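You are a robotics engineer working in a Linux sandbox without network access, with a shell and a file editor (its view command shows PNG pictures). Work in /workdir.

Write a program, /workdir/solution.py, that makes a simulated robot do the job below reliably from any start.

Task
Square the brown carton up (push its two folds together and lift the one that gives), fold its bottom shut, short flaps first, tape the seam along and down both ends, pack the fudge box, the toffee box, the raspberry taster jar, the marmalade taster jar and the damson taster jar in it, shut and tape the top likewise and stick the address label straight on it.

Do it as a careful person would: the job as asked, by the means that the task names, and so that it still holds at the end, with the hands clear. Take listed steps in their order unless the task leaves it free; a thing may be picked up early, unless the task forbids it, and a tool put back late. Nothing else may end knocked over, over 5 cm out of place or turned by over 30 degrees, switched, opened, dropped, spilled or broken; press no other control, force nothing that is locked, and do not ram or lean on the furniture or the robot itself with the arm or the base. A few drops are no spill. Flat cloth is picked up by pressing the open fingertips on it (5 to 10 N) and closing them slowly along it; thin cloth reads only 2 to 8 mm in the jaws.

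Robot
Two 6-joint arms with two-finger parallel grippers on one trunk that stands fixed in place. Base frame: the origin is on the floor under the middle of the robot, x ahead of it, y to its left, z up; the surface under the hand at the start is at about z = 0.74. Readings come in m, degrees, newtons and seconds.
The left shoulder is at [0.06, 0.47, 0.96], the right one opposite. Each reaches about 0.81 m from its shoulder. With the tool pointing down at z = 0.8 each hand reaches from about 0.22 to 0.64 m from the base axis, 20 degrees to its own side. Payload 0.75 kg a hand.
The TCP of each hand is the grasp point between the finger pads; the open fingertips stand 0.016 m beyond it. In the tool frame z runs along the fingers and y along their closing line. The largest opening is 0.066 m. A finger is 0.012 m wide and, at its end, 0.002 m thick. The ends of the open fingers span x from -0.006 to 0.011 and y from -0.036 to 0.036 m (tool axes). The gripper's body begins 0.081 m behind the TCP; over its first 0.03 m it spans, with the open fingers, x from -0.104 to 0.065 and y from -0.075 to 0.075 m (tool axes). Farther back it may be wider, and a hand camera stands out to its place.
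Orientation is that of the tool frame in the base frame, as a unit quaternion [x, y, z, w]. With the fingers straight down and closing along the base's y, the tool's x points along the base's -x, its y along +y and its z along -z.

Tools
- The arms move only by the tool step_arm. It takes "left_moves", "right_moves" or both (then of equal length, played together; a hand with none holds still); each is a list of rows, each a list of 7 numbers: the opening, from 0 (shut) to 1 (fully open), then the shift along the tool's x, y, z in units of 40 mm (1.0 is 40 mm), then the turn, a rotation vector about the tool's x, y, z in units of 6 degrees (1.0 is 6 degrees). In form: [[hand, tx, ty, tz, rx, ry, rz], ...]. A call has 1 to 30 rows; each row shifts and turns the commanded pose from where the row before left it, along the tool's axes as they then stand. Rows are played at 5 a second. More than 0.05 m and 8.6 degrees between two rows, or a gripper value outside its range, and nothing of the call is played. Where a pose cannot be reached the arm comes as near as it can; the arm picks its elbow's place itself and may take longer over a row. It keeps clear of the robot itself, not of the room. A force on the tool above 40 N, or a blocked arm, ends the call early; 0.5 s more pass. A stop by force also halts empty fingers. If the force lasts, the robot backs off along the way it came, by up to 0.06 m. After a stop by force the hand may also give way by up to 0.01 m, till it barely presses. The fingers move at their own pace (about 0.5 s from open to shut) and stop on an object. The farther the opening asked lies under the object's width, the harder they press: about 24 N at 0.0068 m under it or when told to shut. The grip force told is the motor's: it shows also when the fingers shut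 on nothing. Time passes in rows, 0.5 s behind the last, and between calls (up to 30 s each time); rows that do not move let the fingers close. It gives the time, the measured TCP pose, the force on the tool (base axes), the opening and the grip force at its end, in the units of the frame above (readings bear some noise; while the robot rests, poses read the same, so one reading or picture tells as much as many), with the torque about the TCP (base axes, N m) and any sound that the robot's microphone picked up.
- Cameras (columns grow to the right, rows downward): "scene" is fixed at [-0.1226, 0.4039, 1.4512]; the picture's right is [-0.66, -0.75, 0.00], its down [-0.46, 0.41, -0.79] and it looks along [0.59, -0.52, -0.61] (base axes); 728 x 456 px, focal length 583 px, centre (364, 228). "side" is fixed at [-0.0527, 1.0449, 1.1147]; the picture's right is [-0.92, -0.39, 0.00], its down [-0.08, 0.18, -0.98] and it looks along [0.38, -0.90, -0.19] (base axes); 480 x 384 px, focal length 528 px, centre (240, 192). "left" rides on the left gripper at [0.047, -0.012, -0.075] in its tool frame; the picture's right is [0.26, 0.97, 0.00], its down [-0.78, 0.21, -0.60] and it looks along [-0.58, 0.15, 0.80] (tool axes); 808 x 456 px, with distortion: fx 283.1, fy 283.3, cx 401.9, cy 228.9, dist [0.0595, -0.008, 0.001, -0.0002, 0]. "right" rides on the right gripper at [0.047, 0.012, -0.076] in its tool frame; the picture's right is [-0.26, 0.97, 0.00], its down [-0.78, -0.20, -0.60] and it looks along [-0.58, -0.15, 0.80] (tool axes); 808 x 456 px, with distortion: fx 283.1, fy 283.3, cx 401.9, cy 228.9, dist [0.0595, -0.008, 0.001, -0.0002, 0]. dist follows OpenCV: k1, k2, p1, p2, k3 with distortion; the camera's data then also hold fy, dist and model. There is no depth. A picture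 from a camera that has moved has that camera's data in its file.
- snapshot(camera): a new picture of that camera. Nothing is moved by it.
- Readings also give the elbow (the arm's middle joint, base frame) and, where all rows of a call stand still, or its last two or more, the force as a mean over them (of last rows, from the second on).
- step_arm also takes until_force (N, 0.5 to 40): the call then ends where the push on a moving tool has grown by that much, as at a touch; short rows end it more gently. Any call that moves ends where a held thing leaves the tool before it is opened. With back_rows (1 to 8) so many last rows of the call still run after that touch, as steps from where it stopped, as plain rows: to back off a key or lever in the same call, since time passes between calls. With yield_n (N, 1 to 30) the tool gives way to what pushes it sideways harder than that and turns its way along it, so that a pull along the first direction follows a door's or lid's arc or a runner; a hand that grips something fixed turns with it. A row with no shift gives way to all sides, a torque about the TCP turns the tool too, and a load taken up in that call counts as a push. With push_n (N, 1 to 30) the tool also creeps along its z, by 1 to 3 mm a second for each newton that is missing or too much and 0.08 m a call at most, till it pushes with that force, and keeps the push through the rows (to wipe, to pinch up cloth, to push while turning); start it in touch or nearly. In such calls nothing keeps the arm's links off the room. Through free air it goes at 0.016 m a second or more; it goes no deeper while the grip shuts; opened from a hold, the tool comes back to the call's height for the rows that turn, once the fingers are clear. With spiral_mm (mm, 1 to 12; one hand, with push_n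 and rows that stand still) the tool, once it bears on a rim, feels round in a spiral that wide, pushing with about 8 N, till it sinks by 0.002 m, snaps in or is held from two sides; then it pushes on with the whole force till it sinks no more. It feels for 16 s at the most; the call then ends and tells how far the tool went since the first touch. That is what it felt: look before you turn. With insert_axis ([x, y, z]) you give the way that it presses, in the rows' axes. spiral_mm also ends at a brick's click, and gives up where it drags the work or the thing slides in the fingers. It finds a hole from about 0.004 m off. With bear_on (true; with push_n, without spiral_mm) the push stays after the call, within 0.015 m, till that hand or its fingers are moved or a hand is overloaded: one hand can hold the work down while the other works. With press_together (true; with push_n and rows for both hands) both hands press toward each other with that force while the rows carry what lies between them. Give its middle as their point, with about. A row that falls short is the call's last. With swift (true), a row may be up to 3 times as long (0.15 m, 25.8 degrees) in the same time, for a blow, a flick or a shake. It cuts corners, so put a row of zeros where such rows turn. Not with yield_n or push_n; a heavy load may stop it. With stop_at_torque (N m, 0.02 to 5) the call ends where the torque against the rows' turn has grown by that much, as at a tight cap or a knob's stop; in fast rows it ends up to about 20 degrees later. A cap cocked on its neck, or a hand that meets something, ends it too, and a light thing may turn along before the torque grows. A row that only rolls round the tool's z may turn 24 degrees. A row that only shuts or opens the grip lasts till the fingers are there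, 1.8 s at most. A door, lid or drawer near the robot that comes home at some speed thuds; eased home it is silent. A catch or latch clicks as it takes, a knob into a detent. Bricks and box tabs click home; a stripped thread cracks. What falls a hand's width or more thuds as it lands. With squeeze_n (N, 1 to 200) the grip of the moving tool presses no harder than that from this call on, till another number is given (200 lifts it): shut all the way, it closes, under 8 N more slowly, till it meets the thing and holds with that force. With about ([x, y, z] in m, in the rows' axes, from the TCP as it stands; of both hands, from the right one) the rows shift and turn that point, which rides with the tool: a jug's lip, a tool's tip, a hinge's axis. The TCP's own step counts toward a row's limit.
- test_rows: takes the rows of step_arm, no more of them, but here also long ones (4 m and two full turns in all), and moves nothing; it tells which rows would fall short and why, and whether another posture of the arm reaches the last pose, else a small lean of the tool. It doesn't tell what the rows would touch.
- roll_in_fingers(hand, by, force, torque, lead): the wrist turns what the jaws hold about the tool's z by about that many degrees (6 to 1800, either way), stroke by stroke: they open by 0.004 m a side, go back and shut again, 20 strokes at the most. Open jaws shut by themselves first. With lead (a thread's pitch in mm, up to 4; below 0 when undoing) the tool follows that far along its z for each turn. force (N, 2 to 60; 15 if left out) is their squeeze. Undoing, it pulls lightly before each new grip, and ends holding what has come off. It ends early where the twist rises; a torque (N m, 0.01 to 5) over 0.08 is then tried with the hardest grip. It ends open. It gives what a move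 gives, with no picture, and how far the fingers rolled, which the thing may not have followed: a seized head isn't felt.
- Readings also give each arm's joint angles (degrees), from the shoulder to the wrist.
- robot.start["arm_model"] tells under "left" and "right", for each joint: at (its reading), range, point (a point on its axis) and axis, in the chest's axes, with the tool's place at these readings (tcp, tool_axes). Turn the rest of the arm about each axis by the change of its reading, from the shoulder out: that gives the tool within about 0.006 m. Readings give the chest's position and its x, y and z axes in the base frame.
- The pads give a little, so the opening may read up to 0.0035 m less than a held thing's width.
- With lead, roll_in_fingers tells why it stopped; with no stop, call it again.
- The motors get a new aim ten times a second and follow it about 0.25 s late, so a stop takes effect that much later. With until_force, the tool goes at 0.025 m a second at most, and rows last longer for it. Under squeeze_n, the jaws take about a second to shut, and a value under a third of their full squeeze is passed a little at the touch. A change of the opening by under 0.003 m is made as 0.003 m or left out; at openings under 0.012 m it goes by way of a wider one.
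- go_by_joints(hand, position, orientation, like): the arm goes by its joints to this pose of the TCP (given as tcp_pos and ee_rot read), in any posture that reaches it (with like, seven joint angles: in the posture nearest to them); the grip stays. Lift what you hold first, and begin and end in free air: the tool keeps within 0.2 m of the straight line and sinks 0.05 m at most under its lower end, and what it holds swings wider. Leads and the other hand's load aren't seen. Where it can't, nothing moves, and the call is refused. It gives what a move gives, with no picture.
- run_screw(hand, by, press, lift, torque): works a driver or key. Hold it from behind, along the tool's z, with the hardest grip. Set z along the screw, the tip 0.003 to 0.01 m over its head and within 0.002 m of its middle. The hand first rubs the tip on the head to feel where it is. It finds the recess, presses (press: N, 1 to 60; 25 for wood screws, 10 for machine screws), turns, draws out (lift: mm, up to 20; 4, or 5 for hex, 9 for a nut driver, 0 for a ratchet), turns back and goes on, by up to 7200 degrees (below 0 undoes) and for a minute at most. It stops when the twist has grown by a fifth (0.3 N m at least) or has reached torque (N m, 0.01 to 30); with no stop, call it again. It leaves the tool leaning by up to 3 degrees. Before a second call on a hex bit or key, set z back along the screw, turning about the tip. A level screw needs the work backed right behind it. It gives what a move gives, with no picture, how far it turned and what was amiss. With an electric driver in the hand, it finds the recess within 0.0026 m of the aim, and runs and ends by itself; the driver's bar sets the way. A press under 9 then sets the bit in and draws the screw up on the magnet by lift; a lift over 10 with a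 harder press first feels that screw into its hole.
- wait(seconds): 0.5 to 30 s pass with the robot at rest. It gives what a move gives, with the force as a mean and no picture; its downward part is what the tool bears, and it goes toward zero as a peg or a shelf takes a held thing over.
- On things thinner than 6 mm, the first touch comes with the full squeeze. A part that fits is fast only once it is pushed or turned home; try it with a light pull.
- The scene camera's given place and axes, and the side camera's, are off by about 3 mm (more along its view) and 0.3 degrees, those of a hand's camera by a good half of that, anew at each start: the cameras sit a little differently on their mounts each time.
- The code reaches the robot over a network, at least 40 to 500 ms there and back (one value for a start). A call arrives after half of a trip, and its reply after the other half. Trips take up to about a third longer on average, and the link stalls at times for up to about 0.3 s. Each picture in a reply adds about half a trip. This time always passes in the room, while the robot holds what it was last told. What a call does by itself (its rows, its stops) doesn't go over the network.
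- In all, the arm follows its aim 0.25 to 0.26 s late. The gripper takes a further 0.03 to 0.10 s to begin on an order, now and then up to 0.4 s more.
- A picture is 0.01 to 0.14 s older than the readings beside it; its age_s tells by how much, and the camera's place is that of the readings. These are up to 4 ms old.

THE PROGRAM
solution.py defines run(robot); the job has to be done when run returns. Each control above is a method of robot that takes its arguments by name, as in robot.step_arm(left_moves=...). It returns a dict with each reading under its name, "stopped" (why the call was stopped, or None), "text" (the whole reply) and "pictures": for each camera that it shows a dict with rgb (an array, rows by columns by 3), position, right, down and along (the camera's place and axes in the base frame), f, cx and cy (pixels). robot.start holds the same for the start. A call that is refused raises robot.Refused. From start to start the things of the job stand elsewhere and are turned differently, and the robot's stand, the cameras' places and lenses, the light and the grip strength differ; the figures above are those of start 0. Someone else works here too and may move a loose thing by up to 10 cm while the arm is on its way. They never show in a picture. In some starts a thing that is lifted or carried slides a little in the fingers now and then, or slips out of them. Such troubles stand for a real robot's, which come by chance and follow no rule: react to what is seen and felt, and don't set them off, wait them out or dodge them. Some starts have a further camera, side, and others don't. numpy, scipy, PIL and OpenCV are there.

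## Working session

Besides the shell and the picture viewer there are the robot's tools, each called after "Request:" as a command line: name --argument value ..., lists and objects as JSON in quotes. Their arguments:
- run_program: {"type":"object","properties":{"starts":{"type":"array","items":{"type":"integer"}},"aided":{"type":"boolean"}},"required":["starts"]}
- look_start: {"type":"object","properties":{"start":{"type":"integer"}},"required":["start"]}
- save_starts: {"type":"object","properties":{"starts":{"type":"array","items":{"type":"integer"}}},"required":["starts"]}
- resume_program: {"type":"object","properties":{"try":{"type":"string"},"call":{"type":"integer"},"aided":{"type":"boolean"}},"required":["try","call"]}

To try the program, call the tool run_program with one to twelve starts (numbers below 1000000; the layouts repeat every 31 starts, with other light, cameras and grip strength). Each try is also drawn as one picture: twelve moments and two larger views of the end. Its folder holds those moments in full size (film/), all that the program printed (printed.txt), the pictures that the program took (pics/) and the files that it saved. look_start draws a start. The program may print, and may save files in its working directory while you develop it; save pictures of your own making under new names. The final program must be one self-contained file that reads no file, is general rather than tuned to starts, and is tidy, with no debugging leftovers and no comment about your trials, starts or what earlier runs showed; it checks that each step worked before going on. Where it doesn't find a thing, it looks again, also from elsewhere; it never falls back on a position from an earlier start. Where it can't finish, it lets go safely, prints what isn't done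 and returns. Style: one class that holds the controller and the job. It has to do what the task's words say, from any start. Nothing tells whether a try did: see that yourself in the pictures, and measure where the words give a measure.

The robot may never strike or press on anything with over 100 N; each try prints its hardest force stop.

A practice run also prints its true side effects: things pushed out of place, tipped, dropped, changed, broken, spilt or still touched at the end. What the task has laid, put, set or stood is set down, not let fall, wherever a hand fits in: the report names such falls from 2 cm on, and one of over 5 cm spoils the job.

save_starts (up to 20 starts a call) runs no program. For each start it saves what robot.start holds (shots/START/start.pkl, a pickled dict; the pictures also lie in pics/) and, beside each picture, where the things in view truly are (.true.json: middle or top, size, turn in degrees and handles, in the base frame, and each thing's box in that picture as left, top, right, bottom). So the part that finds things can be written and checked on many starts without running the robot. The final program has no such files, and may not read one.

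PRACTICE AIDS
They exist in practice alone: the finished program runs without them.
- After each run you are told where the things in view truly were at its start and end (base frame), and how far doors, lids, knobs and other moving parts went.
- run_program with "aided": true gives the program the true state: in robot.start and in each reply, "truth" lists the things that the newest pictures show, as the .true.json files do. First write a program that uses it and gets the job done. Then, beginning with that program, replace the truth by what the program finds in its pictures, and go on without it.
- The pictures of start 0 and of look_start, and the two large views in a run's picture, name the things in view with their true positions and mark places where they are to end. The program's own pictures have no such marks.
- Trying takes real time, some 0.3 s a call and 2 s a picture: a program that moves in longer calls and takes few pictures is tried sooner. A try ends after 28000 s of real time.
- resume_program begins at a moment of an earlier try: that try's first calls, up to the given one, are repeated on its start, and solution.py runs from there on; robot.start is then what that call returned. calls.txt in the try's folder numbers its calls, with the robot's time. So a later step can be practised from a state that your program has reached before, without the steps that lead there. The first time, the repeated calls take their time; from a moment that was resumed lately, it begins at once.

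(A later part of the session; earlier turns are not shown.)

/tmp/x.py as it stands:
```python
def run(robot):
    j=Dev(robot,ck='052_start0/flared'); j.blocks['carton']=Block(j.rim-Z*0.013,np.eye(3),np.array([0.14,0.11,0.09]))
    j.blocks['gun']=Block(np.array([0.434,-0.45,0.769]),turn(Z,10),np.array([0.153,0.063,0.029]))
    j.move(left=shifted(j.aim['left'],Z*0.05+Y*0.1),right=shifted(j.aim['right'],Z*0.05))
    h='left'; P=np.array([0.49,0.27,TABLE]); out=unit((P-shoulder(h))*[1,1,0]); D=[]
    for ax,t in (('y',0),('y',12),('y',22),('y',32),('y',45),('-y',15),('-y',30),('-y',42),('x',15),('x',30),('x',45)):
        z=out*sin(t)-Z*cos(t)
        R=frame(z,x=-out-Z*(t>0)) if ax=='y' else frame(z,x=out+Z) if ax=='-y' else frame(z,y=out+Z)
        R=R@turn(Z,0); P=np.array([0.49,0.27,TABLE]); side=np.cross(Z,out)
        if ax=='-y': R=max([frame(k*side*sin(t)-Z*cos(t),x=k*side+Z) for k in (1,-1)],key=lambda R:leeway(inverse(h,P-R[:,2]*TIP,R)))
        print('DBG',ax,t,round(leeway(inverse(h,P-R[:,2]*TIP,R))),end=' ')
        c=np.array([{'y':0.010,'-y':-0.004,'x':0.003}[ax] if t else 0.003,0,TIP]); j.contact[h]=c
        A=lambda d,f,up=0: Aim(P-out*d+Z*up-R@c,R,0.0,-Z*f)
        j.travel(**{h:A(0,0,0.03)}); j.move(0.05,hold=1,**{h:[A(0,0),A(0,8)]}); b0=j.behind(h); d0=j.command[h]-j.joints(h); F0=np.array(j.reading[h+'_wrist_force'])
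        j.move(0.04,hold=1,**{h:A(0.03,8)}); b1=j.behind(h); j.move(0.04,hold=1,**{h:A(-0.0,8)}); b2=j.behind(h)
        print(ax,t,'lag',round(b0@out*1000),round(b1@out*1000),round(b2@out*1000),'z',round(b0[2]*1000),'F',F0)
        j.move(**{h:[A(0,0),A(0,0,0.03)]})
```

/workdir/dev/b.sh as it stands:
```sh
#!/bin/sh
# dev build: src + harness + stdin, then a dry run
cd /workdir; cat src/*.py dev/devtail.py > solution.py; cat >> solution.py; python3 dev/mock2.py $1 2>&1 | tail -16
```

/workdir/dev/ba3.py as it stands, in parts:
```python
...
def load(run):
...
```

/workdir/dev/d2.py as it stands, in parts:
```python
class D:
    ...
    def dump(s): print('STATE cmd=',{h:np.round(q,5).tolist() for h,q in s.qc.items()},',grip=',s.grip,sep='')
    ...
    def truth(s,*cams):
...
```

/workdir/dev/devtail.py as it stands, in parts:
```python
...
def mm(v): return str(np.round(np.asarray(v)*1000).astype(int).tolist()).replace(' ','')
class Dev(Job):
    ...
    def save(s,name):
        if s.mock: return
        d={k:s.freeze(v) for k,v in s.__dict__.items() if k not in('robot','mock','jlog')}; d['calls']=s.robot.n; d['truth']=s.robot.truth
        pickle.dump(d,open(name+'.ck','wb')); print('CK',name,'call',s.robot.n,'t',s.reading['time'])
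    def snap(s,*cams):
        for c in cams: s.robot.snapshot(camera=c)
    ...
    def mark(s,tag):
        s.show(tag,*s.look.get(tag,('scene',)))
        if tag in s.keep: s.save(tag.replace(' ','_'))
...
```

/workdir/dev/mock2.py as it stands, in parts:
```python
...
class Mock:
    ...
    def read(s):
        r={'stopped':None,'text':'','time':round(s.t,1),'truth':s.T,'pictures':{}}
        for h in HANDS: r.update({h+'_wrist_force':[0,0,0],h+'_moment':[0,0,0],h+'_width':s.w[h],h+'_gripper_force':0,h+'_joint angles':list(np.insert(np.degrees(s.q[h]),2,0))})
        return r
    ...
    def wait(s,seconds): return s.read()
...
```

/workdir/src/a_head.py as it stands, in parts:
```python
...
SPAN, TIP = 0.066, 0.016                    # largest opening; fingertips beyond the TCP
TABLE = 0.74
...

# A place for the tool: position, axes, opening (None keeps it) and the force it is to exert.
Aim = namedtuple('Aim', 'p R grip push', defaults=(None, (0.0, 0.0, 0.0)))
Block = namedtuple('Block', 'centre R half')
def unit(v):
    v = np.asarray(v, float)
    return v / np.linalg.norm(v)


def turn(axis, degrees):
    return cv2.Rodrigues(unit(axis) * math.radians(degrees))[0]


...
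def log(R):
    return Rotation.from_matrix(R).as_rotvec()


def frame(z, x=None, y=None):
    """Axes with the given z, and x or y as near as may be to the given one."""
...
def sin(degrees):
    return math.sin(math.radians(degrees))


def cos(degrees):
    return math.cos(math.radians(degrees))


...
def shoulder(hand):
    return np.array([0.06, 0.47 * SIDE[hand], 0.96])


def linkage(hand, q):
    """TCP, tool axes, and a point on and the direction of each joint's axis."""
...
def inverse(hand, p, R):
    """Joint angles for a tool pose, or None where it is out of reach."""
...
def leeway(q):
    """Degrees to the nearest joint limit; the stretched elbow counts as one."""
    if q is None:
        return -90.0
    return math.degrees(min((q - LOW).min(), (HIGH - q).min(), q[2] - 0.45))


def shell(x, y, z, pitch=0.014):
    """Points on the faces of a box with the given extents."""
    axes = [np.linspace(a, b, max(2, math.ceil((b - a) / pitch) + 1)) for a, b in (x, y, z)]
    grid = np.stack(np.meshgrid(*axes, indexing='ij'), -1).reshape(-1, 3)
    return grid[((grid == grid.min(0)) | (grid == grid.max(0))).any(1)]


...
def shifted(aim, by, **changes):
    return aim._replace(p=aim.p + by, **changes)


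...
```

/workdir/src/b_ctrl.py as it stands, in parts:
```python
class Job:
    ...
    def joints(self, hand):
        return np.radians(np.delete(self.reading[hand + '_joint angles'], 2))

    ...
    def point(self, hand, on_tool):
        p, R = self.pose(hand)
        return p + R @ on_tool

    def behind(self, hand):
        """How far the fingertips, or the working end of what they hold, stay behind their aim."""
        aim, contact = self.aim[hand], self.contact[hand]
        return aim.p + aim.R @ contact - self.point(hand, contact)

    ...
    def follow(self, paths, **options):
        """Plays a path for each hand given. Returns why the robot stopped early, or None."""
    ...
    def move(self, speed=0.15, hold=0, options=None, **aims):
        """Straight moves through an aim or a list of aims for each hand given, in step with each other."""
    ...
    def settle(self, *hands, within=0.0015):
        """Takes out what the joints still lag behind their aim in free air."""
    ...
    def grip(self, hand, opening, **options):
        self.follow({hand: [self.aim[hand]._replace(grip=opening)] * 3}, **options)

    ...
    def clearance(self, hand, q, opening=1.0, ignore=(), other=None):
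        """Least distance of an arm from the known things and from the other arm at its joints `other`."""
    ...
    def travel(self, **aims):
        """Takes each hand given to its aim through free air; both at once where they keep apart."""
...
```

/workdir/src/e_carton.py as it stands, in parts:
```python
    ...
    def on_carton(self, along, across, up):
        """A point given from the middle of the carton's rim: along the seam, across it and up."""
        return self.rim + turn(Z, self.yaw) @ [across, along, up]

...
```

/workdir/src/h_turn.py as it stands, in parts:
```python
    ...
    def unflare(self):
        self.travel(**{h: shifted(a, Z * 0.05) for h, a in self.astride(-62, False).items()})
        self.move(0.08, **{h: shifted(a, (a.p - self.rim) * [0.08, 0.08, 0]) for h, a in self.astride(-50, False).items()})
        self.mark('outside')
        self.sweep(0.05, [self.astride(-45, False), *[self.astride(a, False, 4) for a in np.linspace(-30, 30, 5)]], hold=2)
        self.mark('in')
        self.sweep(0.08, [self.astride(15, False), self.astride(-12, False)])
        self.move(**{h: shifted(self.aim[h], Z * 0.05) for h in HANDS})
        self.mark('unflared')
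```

```bash
cd /workdir; python3 - <<'E'
s=open('/tmp/x.py').read()
a=s.index("        z=out*sin(t)"); b=s.index("        c=np.array")
s=s[:a]+"""        side=np.cross(Z,out); F=lambda w:frame(w*sin(t)-Z*cos(t),**({'x':-w-Z} if ax=='y' else {'x':w+Z} if ax=='-y' else {'y':w+Z}))
        R=max([F(turn(Z,a)@out) for a in (-90,-120,-150,-60)],key=lambda R:leeway(inverse(h,P-R[:,2]*TIP,R))); print('DBG',round(leeway(inverse(h,P-R[:,2]*TIP,R))),end=' ')
"""+s[b:]
s=s.replace("P=np.array([0.49,0.27,TABLE])","P=np.array([0.40,0.23,TABLE])").replace("(-90,-120,-150,-60)","(90,-90,120,-120,60,-60)")
s=s.replace("'F',F0)","'F',F0); J=linkage(h,j.joints(h)+j.offset[h]); Jz=np.cross(J[3],j.point(h,c)-J[2])[:,2]; D.append((Jz,d0))\n        pickle.dump(D,open('k.pkl','wb'))").replace("A(0,8)]","A(0,12)]").replace("A(0.03,8)","A(0.03,12)").replace("A(-0.0,8)","A(0,12)")
open('/tmp/x.py','w').write(s)
E
cat /tmp/x.py | dev/b.sh 0
```

```text
mock ok 122 s
DBG 32 y 0 lag 14 8 9 z 16 F [0 0 0]
DBG 32 y 12 lag 10 8 9 z 14 F [0 0 0]
DBG 30 y 22 lag 6 8 9 z 14 F [0 0 0]
DBG 28 y 32 lag 9 10 11 z 16 F [0 0 0]
DBG 27 y 45 lag 10 11 12 z 19 F [0 0 0]
DBG 31 -y 15 lag 13 8 9 z 16 F [0 0 0]
DBG 27 -y 30 lag 7 8 10 z 17 F [0 0 0]
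DBG 30 -y 42 lag 10 11 12 z 18 F [0 0 0]
DBG 31 x 15 lag 8 8 9 z 14 F [0 0 0]
DBG 27 x 30 lag 7 8 10 z 17 F [0 0 0]
DBG 28 x 45 lag 11 12 12 z 20 F [0 0 0]
```

Request:
resume_program --try "052_start0" --call 266 --aided true

```text
start 0: the program crashed; ended at 507 s after 5 calls; force stops 1, the hardest at 48 N; side effects: none; picture: runs/053_start0/film.png
truly, at the start (base frame, m): brown carton middle [0.42, -0.065, 0.742], turned -90.0 degrees; fudge box middle [0.609, -0.219, 0.754], turned -16.0 degrees; brown carton inside top [0.375, -0.065, 0.818], turned -90.0 degrees; toffee box middle [0.613, -0.3, 0.757], turned 19.0 degrees; raspberry taster jar middle [0.332, 0.106, 0.761], turned 81.0 degrees; marmalade taster jar middle [0.483, 0.091, 0.761], turned -70.0 degrees; damson taster jar middle [0.345, 0.172, 0.761], turned -23.0 degrees; address label middle [0.63, 0.07, 0.815], turned -90.0 degrees; brown carton back bottom flap middle [0.331, -0.215, 0.751], turned to 0.0 degrees (shut 90.0, open 0.0); brown carton back wall middle [0.42, -0.215, 0.751], turned to 178.0 degrees (shut 90.0, open 0.0); brown carton left bottom flap middle [0.335, -0.035, 0.748], turned to 0.0 degrees (shut 90.0, open 0.0); brown carton back top flap middle [0.509, -0.215, 0.751], turned to 0.0 degrees (shut 90.0, open 0.0); brown carton front bottom flap middle [0.331, -0.065, 0.742], turned to 0.0 degrees (shut 90.0, open 0.0); brown carton left wall middle [0.42, -0.035, 0.748], turned to 2.0 degrees (shut 90.0, open 0.0); brown carton front top flap middle [0.509, -0.065, 0.742], turned to 0.0 degrees (shut 90.0, open 0.0); brown carton left top flap middle [0.505, -0.035, 0.748], turned to 0.0 degrees (shut 90.0, open 0.0)
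truly, at the end (base frame, m): brown carton middle [0.45, 0.003, 0.792], turned -89.0 degrees; fudge box middle [0.609, -0.219, 0.754], turned -16.0 degrees; brown carton inside top [0.373, 0.002, 0.748], turned -89.0 degrees; toffee box middle [0.613, -0.3, 0.757], turned 19.0 degrees; raspberry taster jar middle [0.366, 0.44, 0.761], turned 137.0 degrees; marmalade taster jar middle [0.438, 0.443, 0.761], turned -34.0 degrees; damson taster jar middle [0.298, 0.44, 0.761], turned 16.0 degrees; address label middle [0.63, 0.07, 0.815], turned -90.0 degrees; brown carton back top flap middle [0.269, -0.004, 0.869], turned to -46.5 degrees (shut 90.0, open 0.0); brown carton left wall middle [0.372, 0.106, 0.792], turned to 87.8 degrees (shut 90.0, open 0.0); brown carton left bottom flap middle [0.374, 0.068, 0.746], turned to 89.9 degrees (shut 90.0, open 0.0); brown carton left top flap middle [0.372, 0.106, 0.877], turned to -0.0 degrees (shut 90.0, open 0.0); brown carton right top flap middle [0.375, -0.107, 0.877], turned to 0.0 degrees (shut 90.0, open 0.0); brown carton back wall middle [0.297, -0.004, 0.792], turned to 92.2 degrees (shut 90.0, open 0.0); brown carton front bottom flap middle [0.412, 0.003, 0.742], turned to 90.2 degrees (shut 90.0, open 0.0); teal t-shirt middle [0.609, 0.361, 0.775], its own corners (two of the hem, then the upper outer ends) [[0.634, 0.301, 0.741], [0.586, 0.351, 0.741], [0.62, 0.467, 0.741], [0.648, 0.385, 0.741]], the middle of its top edge [0.631, 0.377, 0.817], 17% lying open
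truly, parts that move: brown carton back bottom flap turns from 90 (shut) to 0 (open) degrees: 0 at the start, 0 to 90.3 on the way, 90.2 at the end; brown carton back wall turns from 90 (shut) to 0 (open) degrees: 178 at the start, 92.2 to 178 on the way, 92.2 at the end; brown carton left bottom flap turns from 90 (shut) to 0 (open) degrees: 0 at the start, 0 to 90 on the way, 89.9 at the end; brown carton back top flap turns from 90 (shut) to 0 (open) degrees: 0 at the start, -89.8 to 1.6 on the way, -46.5 at the end; brown carton front bottom flap turns from 90 (shut) to 0 (open) degrees: 0 at the start, 0 to 90.2 on the way, 90.2 at the end; brown carton left wall turns from 90 (shut) to 0 (open) degrees: 2 at the start, 2 to 87.8 on the way, 87.8 at the end; brown carton front top flap turns from 90 (shut) to 0 (open) degrees: 0 at the start, -95.8 to 1.2 on the way, -50 at the end; brown carton left top flap turns from 90 (shut) to 0 (open) degrees: 0 at the start, 0 to 0 on the way, -0 at the end
DBG 32    ! 271 506.6 stopped in row 4 (left hand): the force on the tool passed its limit at 48 N (the readings are from after the stop); the commanded pose is now the measured one
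stopped
```

```bash
cd /workdir; cat > /tmp/x.py <<'E'
def run(robot):
    j=Dev(robot,ck='052_start0/flared'); j.blocks['carton']=Block(j.rim-Z*0.013,np.eye(3),np.array([0.14,0.11,0.09])); j.robot.lenient=1
    j.blocks['gun']=Block(np.array([0.434,-0.45,0.769]),turn(Z,10),np.array([0.153,0.063,0.029]))
    j.move(left=shifted(j.aim['left'],Z*0.05+Y*0.1),right=shifted(j.aim['right'],Z*0.05))
    h='right'; D=[]; j.robot.truth['fudge box']=dict(centre=[0.609,-0.219,0.754],yaw=-16); k=1
    for ax,t in (('y',12),('y',22),('y',32),('y',45),('x',20),('x',32),('x',45)):
        P=np.array(j.robot.truth['fudge box']['centre'])+Z*0.014; w=turn(Z,-8)@unit((P-shoulder(h))*[1,1,0]); side=np.cross(Z,w)*k; k=-k
        R=frame(w*sin(t)-Z*cos(t),**({'x':-w-Z} if ax=='y' else {'y':w+Z})); print('DBG',round(leeway(inverse(h,P-R[:,2]*TIP,R))),end=' ')
        c=np.array([{'y':0.010,'x':0.003}[ax],0,TIP]); j.contact[h]=c
        A=lambda d,f,up=0: Aim(P+side*d+Z*up-R@c,R,0.0,-Z*f)
        j.travel(**{h:A(0,0,0.03)}); j.move(0.05,hold=1,**{h:[A(0,0),A(0,6)]}); b0=j.behind(h); F0=np.array(j.reading[h+'_wrist_force'])
        j.move(0.04,hold=1,**{h:A(0.025,6)}); b1=j.behind(h)
        j.move(**{h:[A(0.025,0),A(0.025,0,0.04)]}); j.snap(h); T=j.robot.truth['fudge box']; d=np.array(T['centre'])+Z*0.014-P
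        print(ax,t,'b',mm(b0),mm(b1),'moved',round(d@side*1000),round(d@w*1000),'yaw',T['yaw'],'F',F0)
E
cat /tmp/x.py | dev/b.sh 0
```

```text
    with contextlib.redirect_stdout(buf): G['run'](m)
                                          ~~~~~~~~^^^
  File "/workdir/solution.py", line 810, in run
    j.move(0.04,hold=1,**{h:A(0.025,6)}); b1=j.behind(h)
    ~~~~~~^^^^^^^^^^^^^^^^^^^^^^^^^^^^^^
  File "/workdir/solution.py", line 263, in move
    return self.follow({h: p + p[-1:] * hold for h, p in paths.items()}, **(options or {}))
           ~~~~~~~~~~~^^^^^^^^^^^^^^^^^^^^^^^^^^^^^^^^^^^^^^^^^^^^^^^^^^^^^^^^^^^^^^^^^^^^^
  File "/workdir/solution.py", line 228, in follow
    rows = {h: self.rows(h, path + path[-1:] * (count - len(path))) for h, path in paths.items()}
               ~~~~~~~~~^^^^^^^^^^^^^^^^^^^^^^^^^^^^^^^^^^^^^^^^^^^
  File "/workdir/solution.py", line 214, in rows
    q = self.solve(hand, aim)
  File "/workdir/solution.py", line 207, in solve
    raise RuntimeError(f'the {hand} hand cannot reach {np.round(aim.p, 3)}')
RuntimeError: the right hand cannot reach [ 0.608 -0.232  0.786]
```

```bash
cd /workdir; sed -i "s/w=turn(Z,-8)@unit/w=turn(Z,(t>25)*35)@unit/" /tmp/x.py; cat /tmp/x.py | dev/b.sh 0 | tail -9
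```

```text
mock ok 59 s
DBG 12 y 12 b [10,4,20] [6,2,16] moved 0 0 yaw -16 F [0 0 0]
DBG 18 y 22 b [11,6,21] [8,4,18] moved 0 0 yaw -16 F [0 0 0]
DBG 18 y 32 b [10,7,22] [7,3,8] moved 0 0 yaw -16 F [0 0 0]
DBG 19 y 45 b [4,6,17] [7,5,18] moved 0 0 yaw -16 F [0 0 0]
DBG 17 x 20 b [12,4,21] [9,4,18] moved 0 0 yaw -16 F [0 0 0]
DBG 18 x 32 b [10,7,21] [7,7,18] moved 0 0 yaw -16 F [0 0 0]
DBG 19 x 45 b [4,6,17] [7,3,9] moved 0 0 yaw -16 F [0 0 0]
```

Request:
resume_program --try "052_start0" --call 266 --aided true

```text
start 0: the program ran to its end; ended at 555 s after 36 calls; force stops 0; side effects: none; picture: runs/054_start0/film.png
truly, at the start (base frame, m): brown carton middle [0.42, -0.065, 0.742], turned -90.0 degrees; fudge box middle [0.609, -0.219, 0.754], turned -16.0 degrees; brown carton inside top [0.375, -0.065, 0.818], turned -90.0 degrees; toffee box middle [0.613, -0.3, 0.757], turned 19.0 degrees; raspberry taster jar middle [0.332, 0.106, 0.761], turned 81.0 degrees; marmalade taster jar middle [0.483, 0.091, 0.761], turned -70.0 degrees; damson taster jar middle [0.345, 0.172, 0.761], turned -23.0 degrees; address label middle [0.63, 0.07, 0.815], turned -90.0 degrees; brown carton back bottom flap middle [0.331, -0.215, 0.751], turned to 0.0 degrees (shut 90.0, open 0.0); brown carton back wall middle [0.42, -0.215, 0.751], turned to 178.0 degrees (shut 90.0, open 0.0); brown carton left bottom flap middle [0.335, -0.035, 0.748], turned to 0.0 degrees (shut 90.0, open 0.0); brown carton back top flap middle [0.509, -0.215, 0.751], turned to 0.0 degrees (shut 90.0, open 0.0); brown carton front bottom flap middle [0.331, -0.065, 0.742], turned to 0.0 degrees (shut 90.0, open 0.0); brown carton left wall middle [0.42,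 -0.035, 0.748], turned to 2.0 degrees (shut 90.0, open 0.0); brown carton front top flap middle [0.509, -0.065, 0.742], turned to 0.0 degrees (shut 90.0, open 0.0); brown carton left top flap middle [0.505, -0.035, 0.748], turned to 0.0 degrees (shut 90.0, open 0.0)
truly, at the end (base frame, m): brown carton middle [0.45, 0.003, 0.792], turned -89.0 degrees; fudge box middle [0.603, -0.194, 0.754], turned -15.0 degrees; brown carton inside top [0.373, 0.002, 0.748], turned -89.0 degrees; toffee box middle [0.613, -0.3, 0.757], turned 19.0 degrees; raspberry taster jar middle [0.366, 0.44, 0.761], turned 137.0 degrees; marmalade taster jar middle [0.438, 0.443, 0.761], turned -34.0 degrees; damson taster jar middle [0.298, 0.44, 0.761], turned 16.0 degrees; address label middle [0.63, 0.07, 0.815], turned -90.0 degrees; brown carton left top flap middle [0.372, 0.106, 0.877], turned to -0.0 degrees (shut 90.0, open 0.0); brown carton front top flap middle [0.479, 0.004, 0.868], turned to -50.0 degrees (shut 90.0, open 0.0); carton leaflet middle [0.779, -0.26, 0.873], turned -90.0 degrees; brown carton right wall middle [0.375, -0.107, 0.792], turned to 87.8 degrees (shut 90.0, open 0.0); brown carton right top flap middle [0.375, -0.107, 0.877], turned to 0.0 degrees (shut 90.0, open 0.0); brown carton left wall middle [0.372, 0.106, 0.792], turned to 87.8 degrees (shut 90.0, open 0.0); brown carton right bottom flap middle [0.373, -0.069, 0.746], turned to 89.9 degrees (shut 90.0, open 0.0); label feeder middle [0.656, 0.07, 0.777], turned -90.0 degrees
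truly, parts that move: brown carton back bottom flap turns from 90 (shut) to 0 (open) degrees: 0 at the start, 0 to 90.2 on the way, 90.2 at the end; brown carton back wall turns from 90 (shut) to 0 (open) degrees: 178 at the start, 92.2 to 178 on the way, 92.2 at the end; brown carton left bottom flap turns from 90 (shut) to 0 (open) degrees: 0 at the start, 0 to 0 on the way, 0 at the end; brown carton back top flap turns from 90 (shut) to 0 (open) degrees: 0 at the start, -46.5 to 0 on the way, -46.5 at the end; brown carton front bottom flap turns from 90 (shut) to 0 (open) degrees: 0 at the start, 0 to 90.2 on the way, 90.2 at the end; brown carton left wall turns from 90 (shut) to 0 (open) degrees: 2 at the start, 2 to 87.8 on the way, 87.8 at the end; brown carton front top flap turns from 90 (shut) to 0 (open) degrees: 0 at the start, -50 to 0 on the way, -50 at the end; brown carton left top flap turns from 90 (shut) to 0 (open) degrees: 0 at the start, 0 to 0 on the way, -0 at the end
DBG 12 y 12 b [0,0,0] [-10,22,0] moved 15 -1 yaw -15.0 F [ 6.7  2.7 15.1]
DBG 18 y 22 b [1,-1,0] [12,-23,-1] moved 15 1 yaw -16.0 F [-2.6 -2.2 14.3]
DBG 18 y 32 b [1,-1,-1] [-6,10,-1] moved 16 -2 yaw -17.0 F [ 1.1  1.  15.3]
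DBG 20 y 45 b [0,-2,0] [8,-15,0] moved 15 7 yaw -16.0 F [-7.5 -3.5 13.8]
DBG 16 x 20 b [2,-1,-1] [-9,22,0] moved 17 0 yaw -14.0 F [-3.4 -1.8 15.4]
DBG 17 x 32 b [1,-1,-1] [8,-15,-1] moved 17 9 yaw -14.0 F [-8.5 -3.4 16.6]
DBG 15 x 45 b [-1,-2,-1] [-6,11,-2] moved 20 -5 yaw -15.0 F [-11.8  -4.   15.9]
```

```bash
cd /workdir
cat > src/i_pack.py <<'E'

    @staticmethod
    def upright_aim(point, heading, tilt, grip):
        """Fingertips at a point with the jaws level; the tool leans toward its camera by the tilt."""
        R = turn(Z, heading) @ frame(-Z, x=-X) @ turn(Y, -tilt)
        return Aim(point - R @ [0.003, 0, TIP], R, grip)

    def ease(self, hand, aim, ignore=()):
        """How comfortably a hand takes an aim and leaves it upward; below zero it cannot."""
        qs = [inverse(hand, aim.p + Z * up, aim.R) for up in (0, 0.04, 0.08)]
        if min(map(leeway, qs)) < 2:
            return -1.0
        room = min(self.clearance(hand, q, aim.grip, ('table', *ignore)) for q in qs)
        return min(min(map(leeway, qs)) / 20, (room - 0.002) / 0.015, 1.0)

    def grasp_aim(self, hand, name, tilts):
        thing, size = self.blocks[name], GOODS[name].size
        yaw = math.degrees(math.atan2(thing.R[1, 0], thing.R[0, 0]))
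        headings = range(-180, 180, 15) if size[0] == size[1] else (yaw, yaw + 180)
        point = np.r_[thing.centre[:2], TABLE + size[2] - HOLD]
        options = [(self.upright_aim(point, heading, tilt, 1.0), tilt) for tilt in tilts for heading in headings]
        now = self.aim[hand].R
        return max(((self.ease(hand, aim, [name]) - 0.01 * np.linalg.norm(log(now.T @ aim.R)), aim, tilt)
                    for aim, tilt in options), key=lambda option: option[0])

    def pick(self, hand, name, tilt):
        _, aim, _ = self.grasp_aim(hand, name, [tilt])
        self.travel(**{hand: shifted(aim, Z * 0.07)})
        self.locate(name, hand)
        _, aim, _ = self.grasp_aim(hand, name, [tilt])
        self.move(0.1, **{hand: [shifted(aim, Z * 0.06), shifted(aim, Z * 0.025)]})
        self.settle(hand, within=0.003)
        self.move(0.06, **{hand: aim})
        self.settle(hand, within=0.002)
        self.follow({hand: [aim._replace(grip=0.0)] * 6}, squeeze_n=GOODS[name].squeeze)
        thing = self.blocks.pop(name)
        self.load[hand] = (shell(*np.outer(thing.half, [-1, 1])) @ thing.R.T + thing.centre - aim.p) @ aim.R
        self.move(0.1, **{hand: shifted(self.aim[hand], Z * 0.07)})
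        self.mark('picked')

    def put(self, hand, aim, above):
        """Sets down what the hand holds, straight from above."""
        aim = aim._replace(grip=0.0)
        self.travel(**{hand: shifted(aim, Z * above)})
        self.settle(hand, within=0.003)
        self.move(0.08, **{hand: shifted(aim, Z * 0.012)})
        self.settle(hand, within=0.002)
        self.move(0.04, hold=1, **{hand: aim})
        self.mark('set')
        self.grip(hand, 0.88, squeeze_n=200)
        self.load[hand] = np.empty((0, 3))

    def pack(self, name, hand, along, across, tilt):
        self.pick(hand, name, tilt)
        size = GOODS[name].size

        def inside(along, up, grip):
            return self.upright_aim(self.on_carton(along, across, FLOOR + size[2] - HOLD + up), self.yaw, tilt, grip)
        self.put(hand, inside(along, 0, 0.0), 0.18)
        if size[0] != size[1]:      # a box is pushed on to the end, where the hand does not fit
            side = np.sign(along)
            behind = along - side * (size[1] / 2 + 0.011)
            self.move(0.08, **{hand: [inside(along, 0.028, 0.88), inside(behind, 0.028, 0.0)]}, hold=1)
            self.move(0.06, **{hand: [inside(behind, 0.003, 0.0), *[inside(behind + (side * 0.017 - behind) * t, 0.003, 0.9 * t)
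                                                               for t in np.linspace(0.1, 1, 8)]]}, hold=1)
        self.move(0.12, **{hand: [shifted(self.aim[hand], Z * 0.04), inside(along / 2, 0.17, None)]})
        self.mark('packed')
E
python3 - <<'E'
s=open('/workdir/src/a_head.py').read()
s=s.replace("# A place for the tool","""# What is packed: length, width and height, and the squeeze that it bears.
Good = namedtuple('Good', 'size squeeze')
JAR = (0.044, 0.044, 0.042)
GOODS = {'fudge box': Good((0.085, 0.042, 0.028), 10), 'toffee box': Good((0.075, 0.045, 0.034), 10),
         'raspberry taster jar': Good(JAR, 18), 'marmalade taster jar': Good(JAR, 18), 'damson taster jar': Good(JAR, 18)}
HOLD, FLOOR = 0.014, -0.097     # the fingertips under a thing's top; the carton's floor under its rim

# A place for the tool""")
open('/workdir/src/a_head.py','w').write(s)
s=open('/workdir/dev/devtail.py').read()
s=s.replace("    look={}\n","""    def locate(s,name,hand=None):
        if hand and not s.mock: s.snap(hand)
        t=s.robot.truth[name]; s.blocks[name]=Block(np.array(t['centre']),turn(Z,t['yaw']),np.array(GOODS[name].size)/2)
    def goods(s,*cams):
        s.snap(*cams); print('  goods',*[f"{n[:3]}{mm(turn(Z,s.yaw).T@(np.array(t['centre'])-s.rim))} y{t['yaw']:.0f} t{t['tilt']}" for n,t in s.robot.fresh.items() if n in GOODS and np.linalg.norm(np.array(t['centre'])-s.rim)<0.15])
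    look={}
""")
open('/workdir/dev/devtail.py','w').write(s)
E
cat > /tmp/x.py <<'E'
def run(robot):
    j=Dev(robot,ck='052_start0/flared'); j.blocks['carton']=Block(j.rim-Z*0.013,np.eye(3),np.array([0.135,0.11,0.09])); j.look={'picked':(),'set':(),'packed':(),'outside':()}
    j.blocks['gun']=Block(np.array([0.434,-0.45,0.769]),turn(Z,10),np.array([0.153,0.063,0.029]))
    j.robot.truth.update({'fudge box':dict(centre=[0.609,-0.219,0.754],yaw=-16),'toffee box':dict(centre=[0.613,-0.3,0.757],yaw=19),'raspberry taster jar':dict(centre=[0.366,0.44,0.761],yaw=0),'marmalade taster jar':dict(centre=[0.438,0.443,0.761],yaw=0),'damson taster jar':dict(centre=[0.298,0.44,0.761],yaw=0)})
    for n in GOODS: j.locate(n)
    j.move(left=shifted(j.aim['left'],Z*0.05+Y*0.1),right=shifted(j.aim['right'],Z*0.05)); j.travel(left=j.upright_aim(np.array([0.35,0.35,0.95]),0,0,1.0))
    for n,h,*slot in (('fudge box','right',-0.017,0.012,10),('toffee box','right',0.017,0.014,10),('raspberry taster jar','left',0.017,0.042,20),('marmalade taster jar','left',0.017,-0.042,-8),('damson taster jar','left',-0.014,0.0,5)):
        if n.startswith('rasp'): j.travel(right=j.upright_aim(np.array([0.35,-0.3,0.95]),0,0,1.0))
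        print('DBG',n,j.grasp_aim(h,n,slot[2:])[0]); j.pack(n,h,*slot); j.goods(h)
    j.mark('full'); j.save('full'); j.P4,j.P5=(1,41,-90),(1,-41,90); j.unflare(); j.robot.wait(seconds=10); j.mark('later'); j.save('unflared')
E
sed -i 's/np.linspace(-30, 30, 5)/np.linspace(-30, 24, 5)/' src/h_turn.py; cat /tmp/x.py | dev/b.sh 0
```

```text
mock ok 216 s
DBG fudge box 0.24683017017344672
DBG toffee box 0.7209792028581923
MOCK: limit right call 38 [ 57.  54.  23. -11.  94.  55.]
MOCK: limit right call 38 [ 61.  58.  17. -12.  99.  57.]
MOCK: limit right call 38 [ 61.  58.  17. -12.  99.  57.]
MOCK: limit right call 39 [ 61.  56.  18. -12.  99.  57.]
MOCK: limit right call 39 [ 61.  56.  18. -12.  99.  57.]
MOCK: limit right call 40 [ 61.  58.  17. -12.  99.  57.]
MOCK: limit right call 40 [ 61.  58.  17. -12.  99.  57.]
MOCK: limit right call 41 [ 61.  56.  18. -12.  99.  57.]
MOCK: limit right call 41 [ 61.  56.  18. -12.  99.  57.]
DBG raspberry taster jar 0.5369057012741593
DBG marmalade taster jar 0.9951130780944158
DBG damson taster jar 0.9815755786681194
```

```bash
cd /workdir; ls; wc -l src/* dev/*
```

```text
__pycache__
ck
dev
pics
runs
shots
solution.py
src
start0
    174 src/a_head.py
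    188 src/b_ctrl.py
     89 src/e_carton.py
     87 src/f_shut.py
     91 src/g_tape.py
     71 src/h_turn.py
     67 src/i_pack.py
      0 dev/__pycache__
      3 dev/b.sh
     39 dev/ba.py
     38 dev/ba2.py
     43 dev/ba3.py
     39 dev/base0.py
      2 dev/cal0.py
     32 dev/close.py
     12 dev/crop.py
     76 dev/d1.py
     95 dev/d2.py
    110 dev/devtail.py
     13 dev/extra.py
     55 dev/geo.py
     42 dev/kin.py
      4 dev/last.sh
      4 dev/mk.sh
     38 dev/mock.py
     37 dev/mock2.py
     14 dev/mont.py
     24 dev/plan.py
     44 dev/tape.py
     41 dev/truecam.py
     37 dev/vw.py
   1609 totalwc: dev/__pycache__: Is a directory
```

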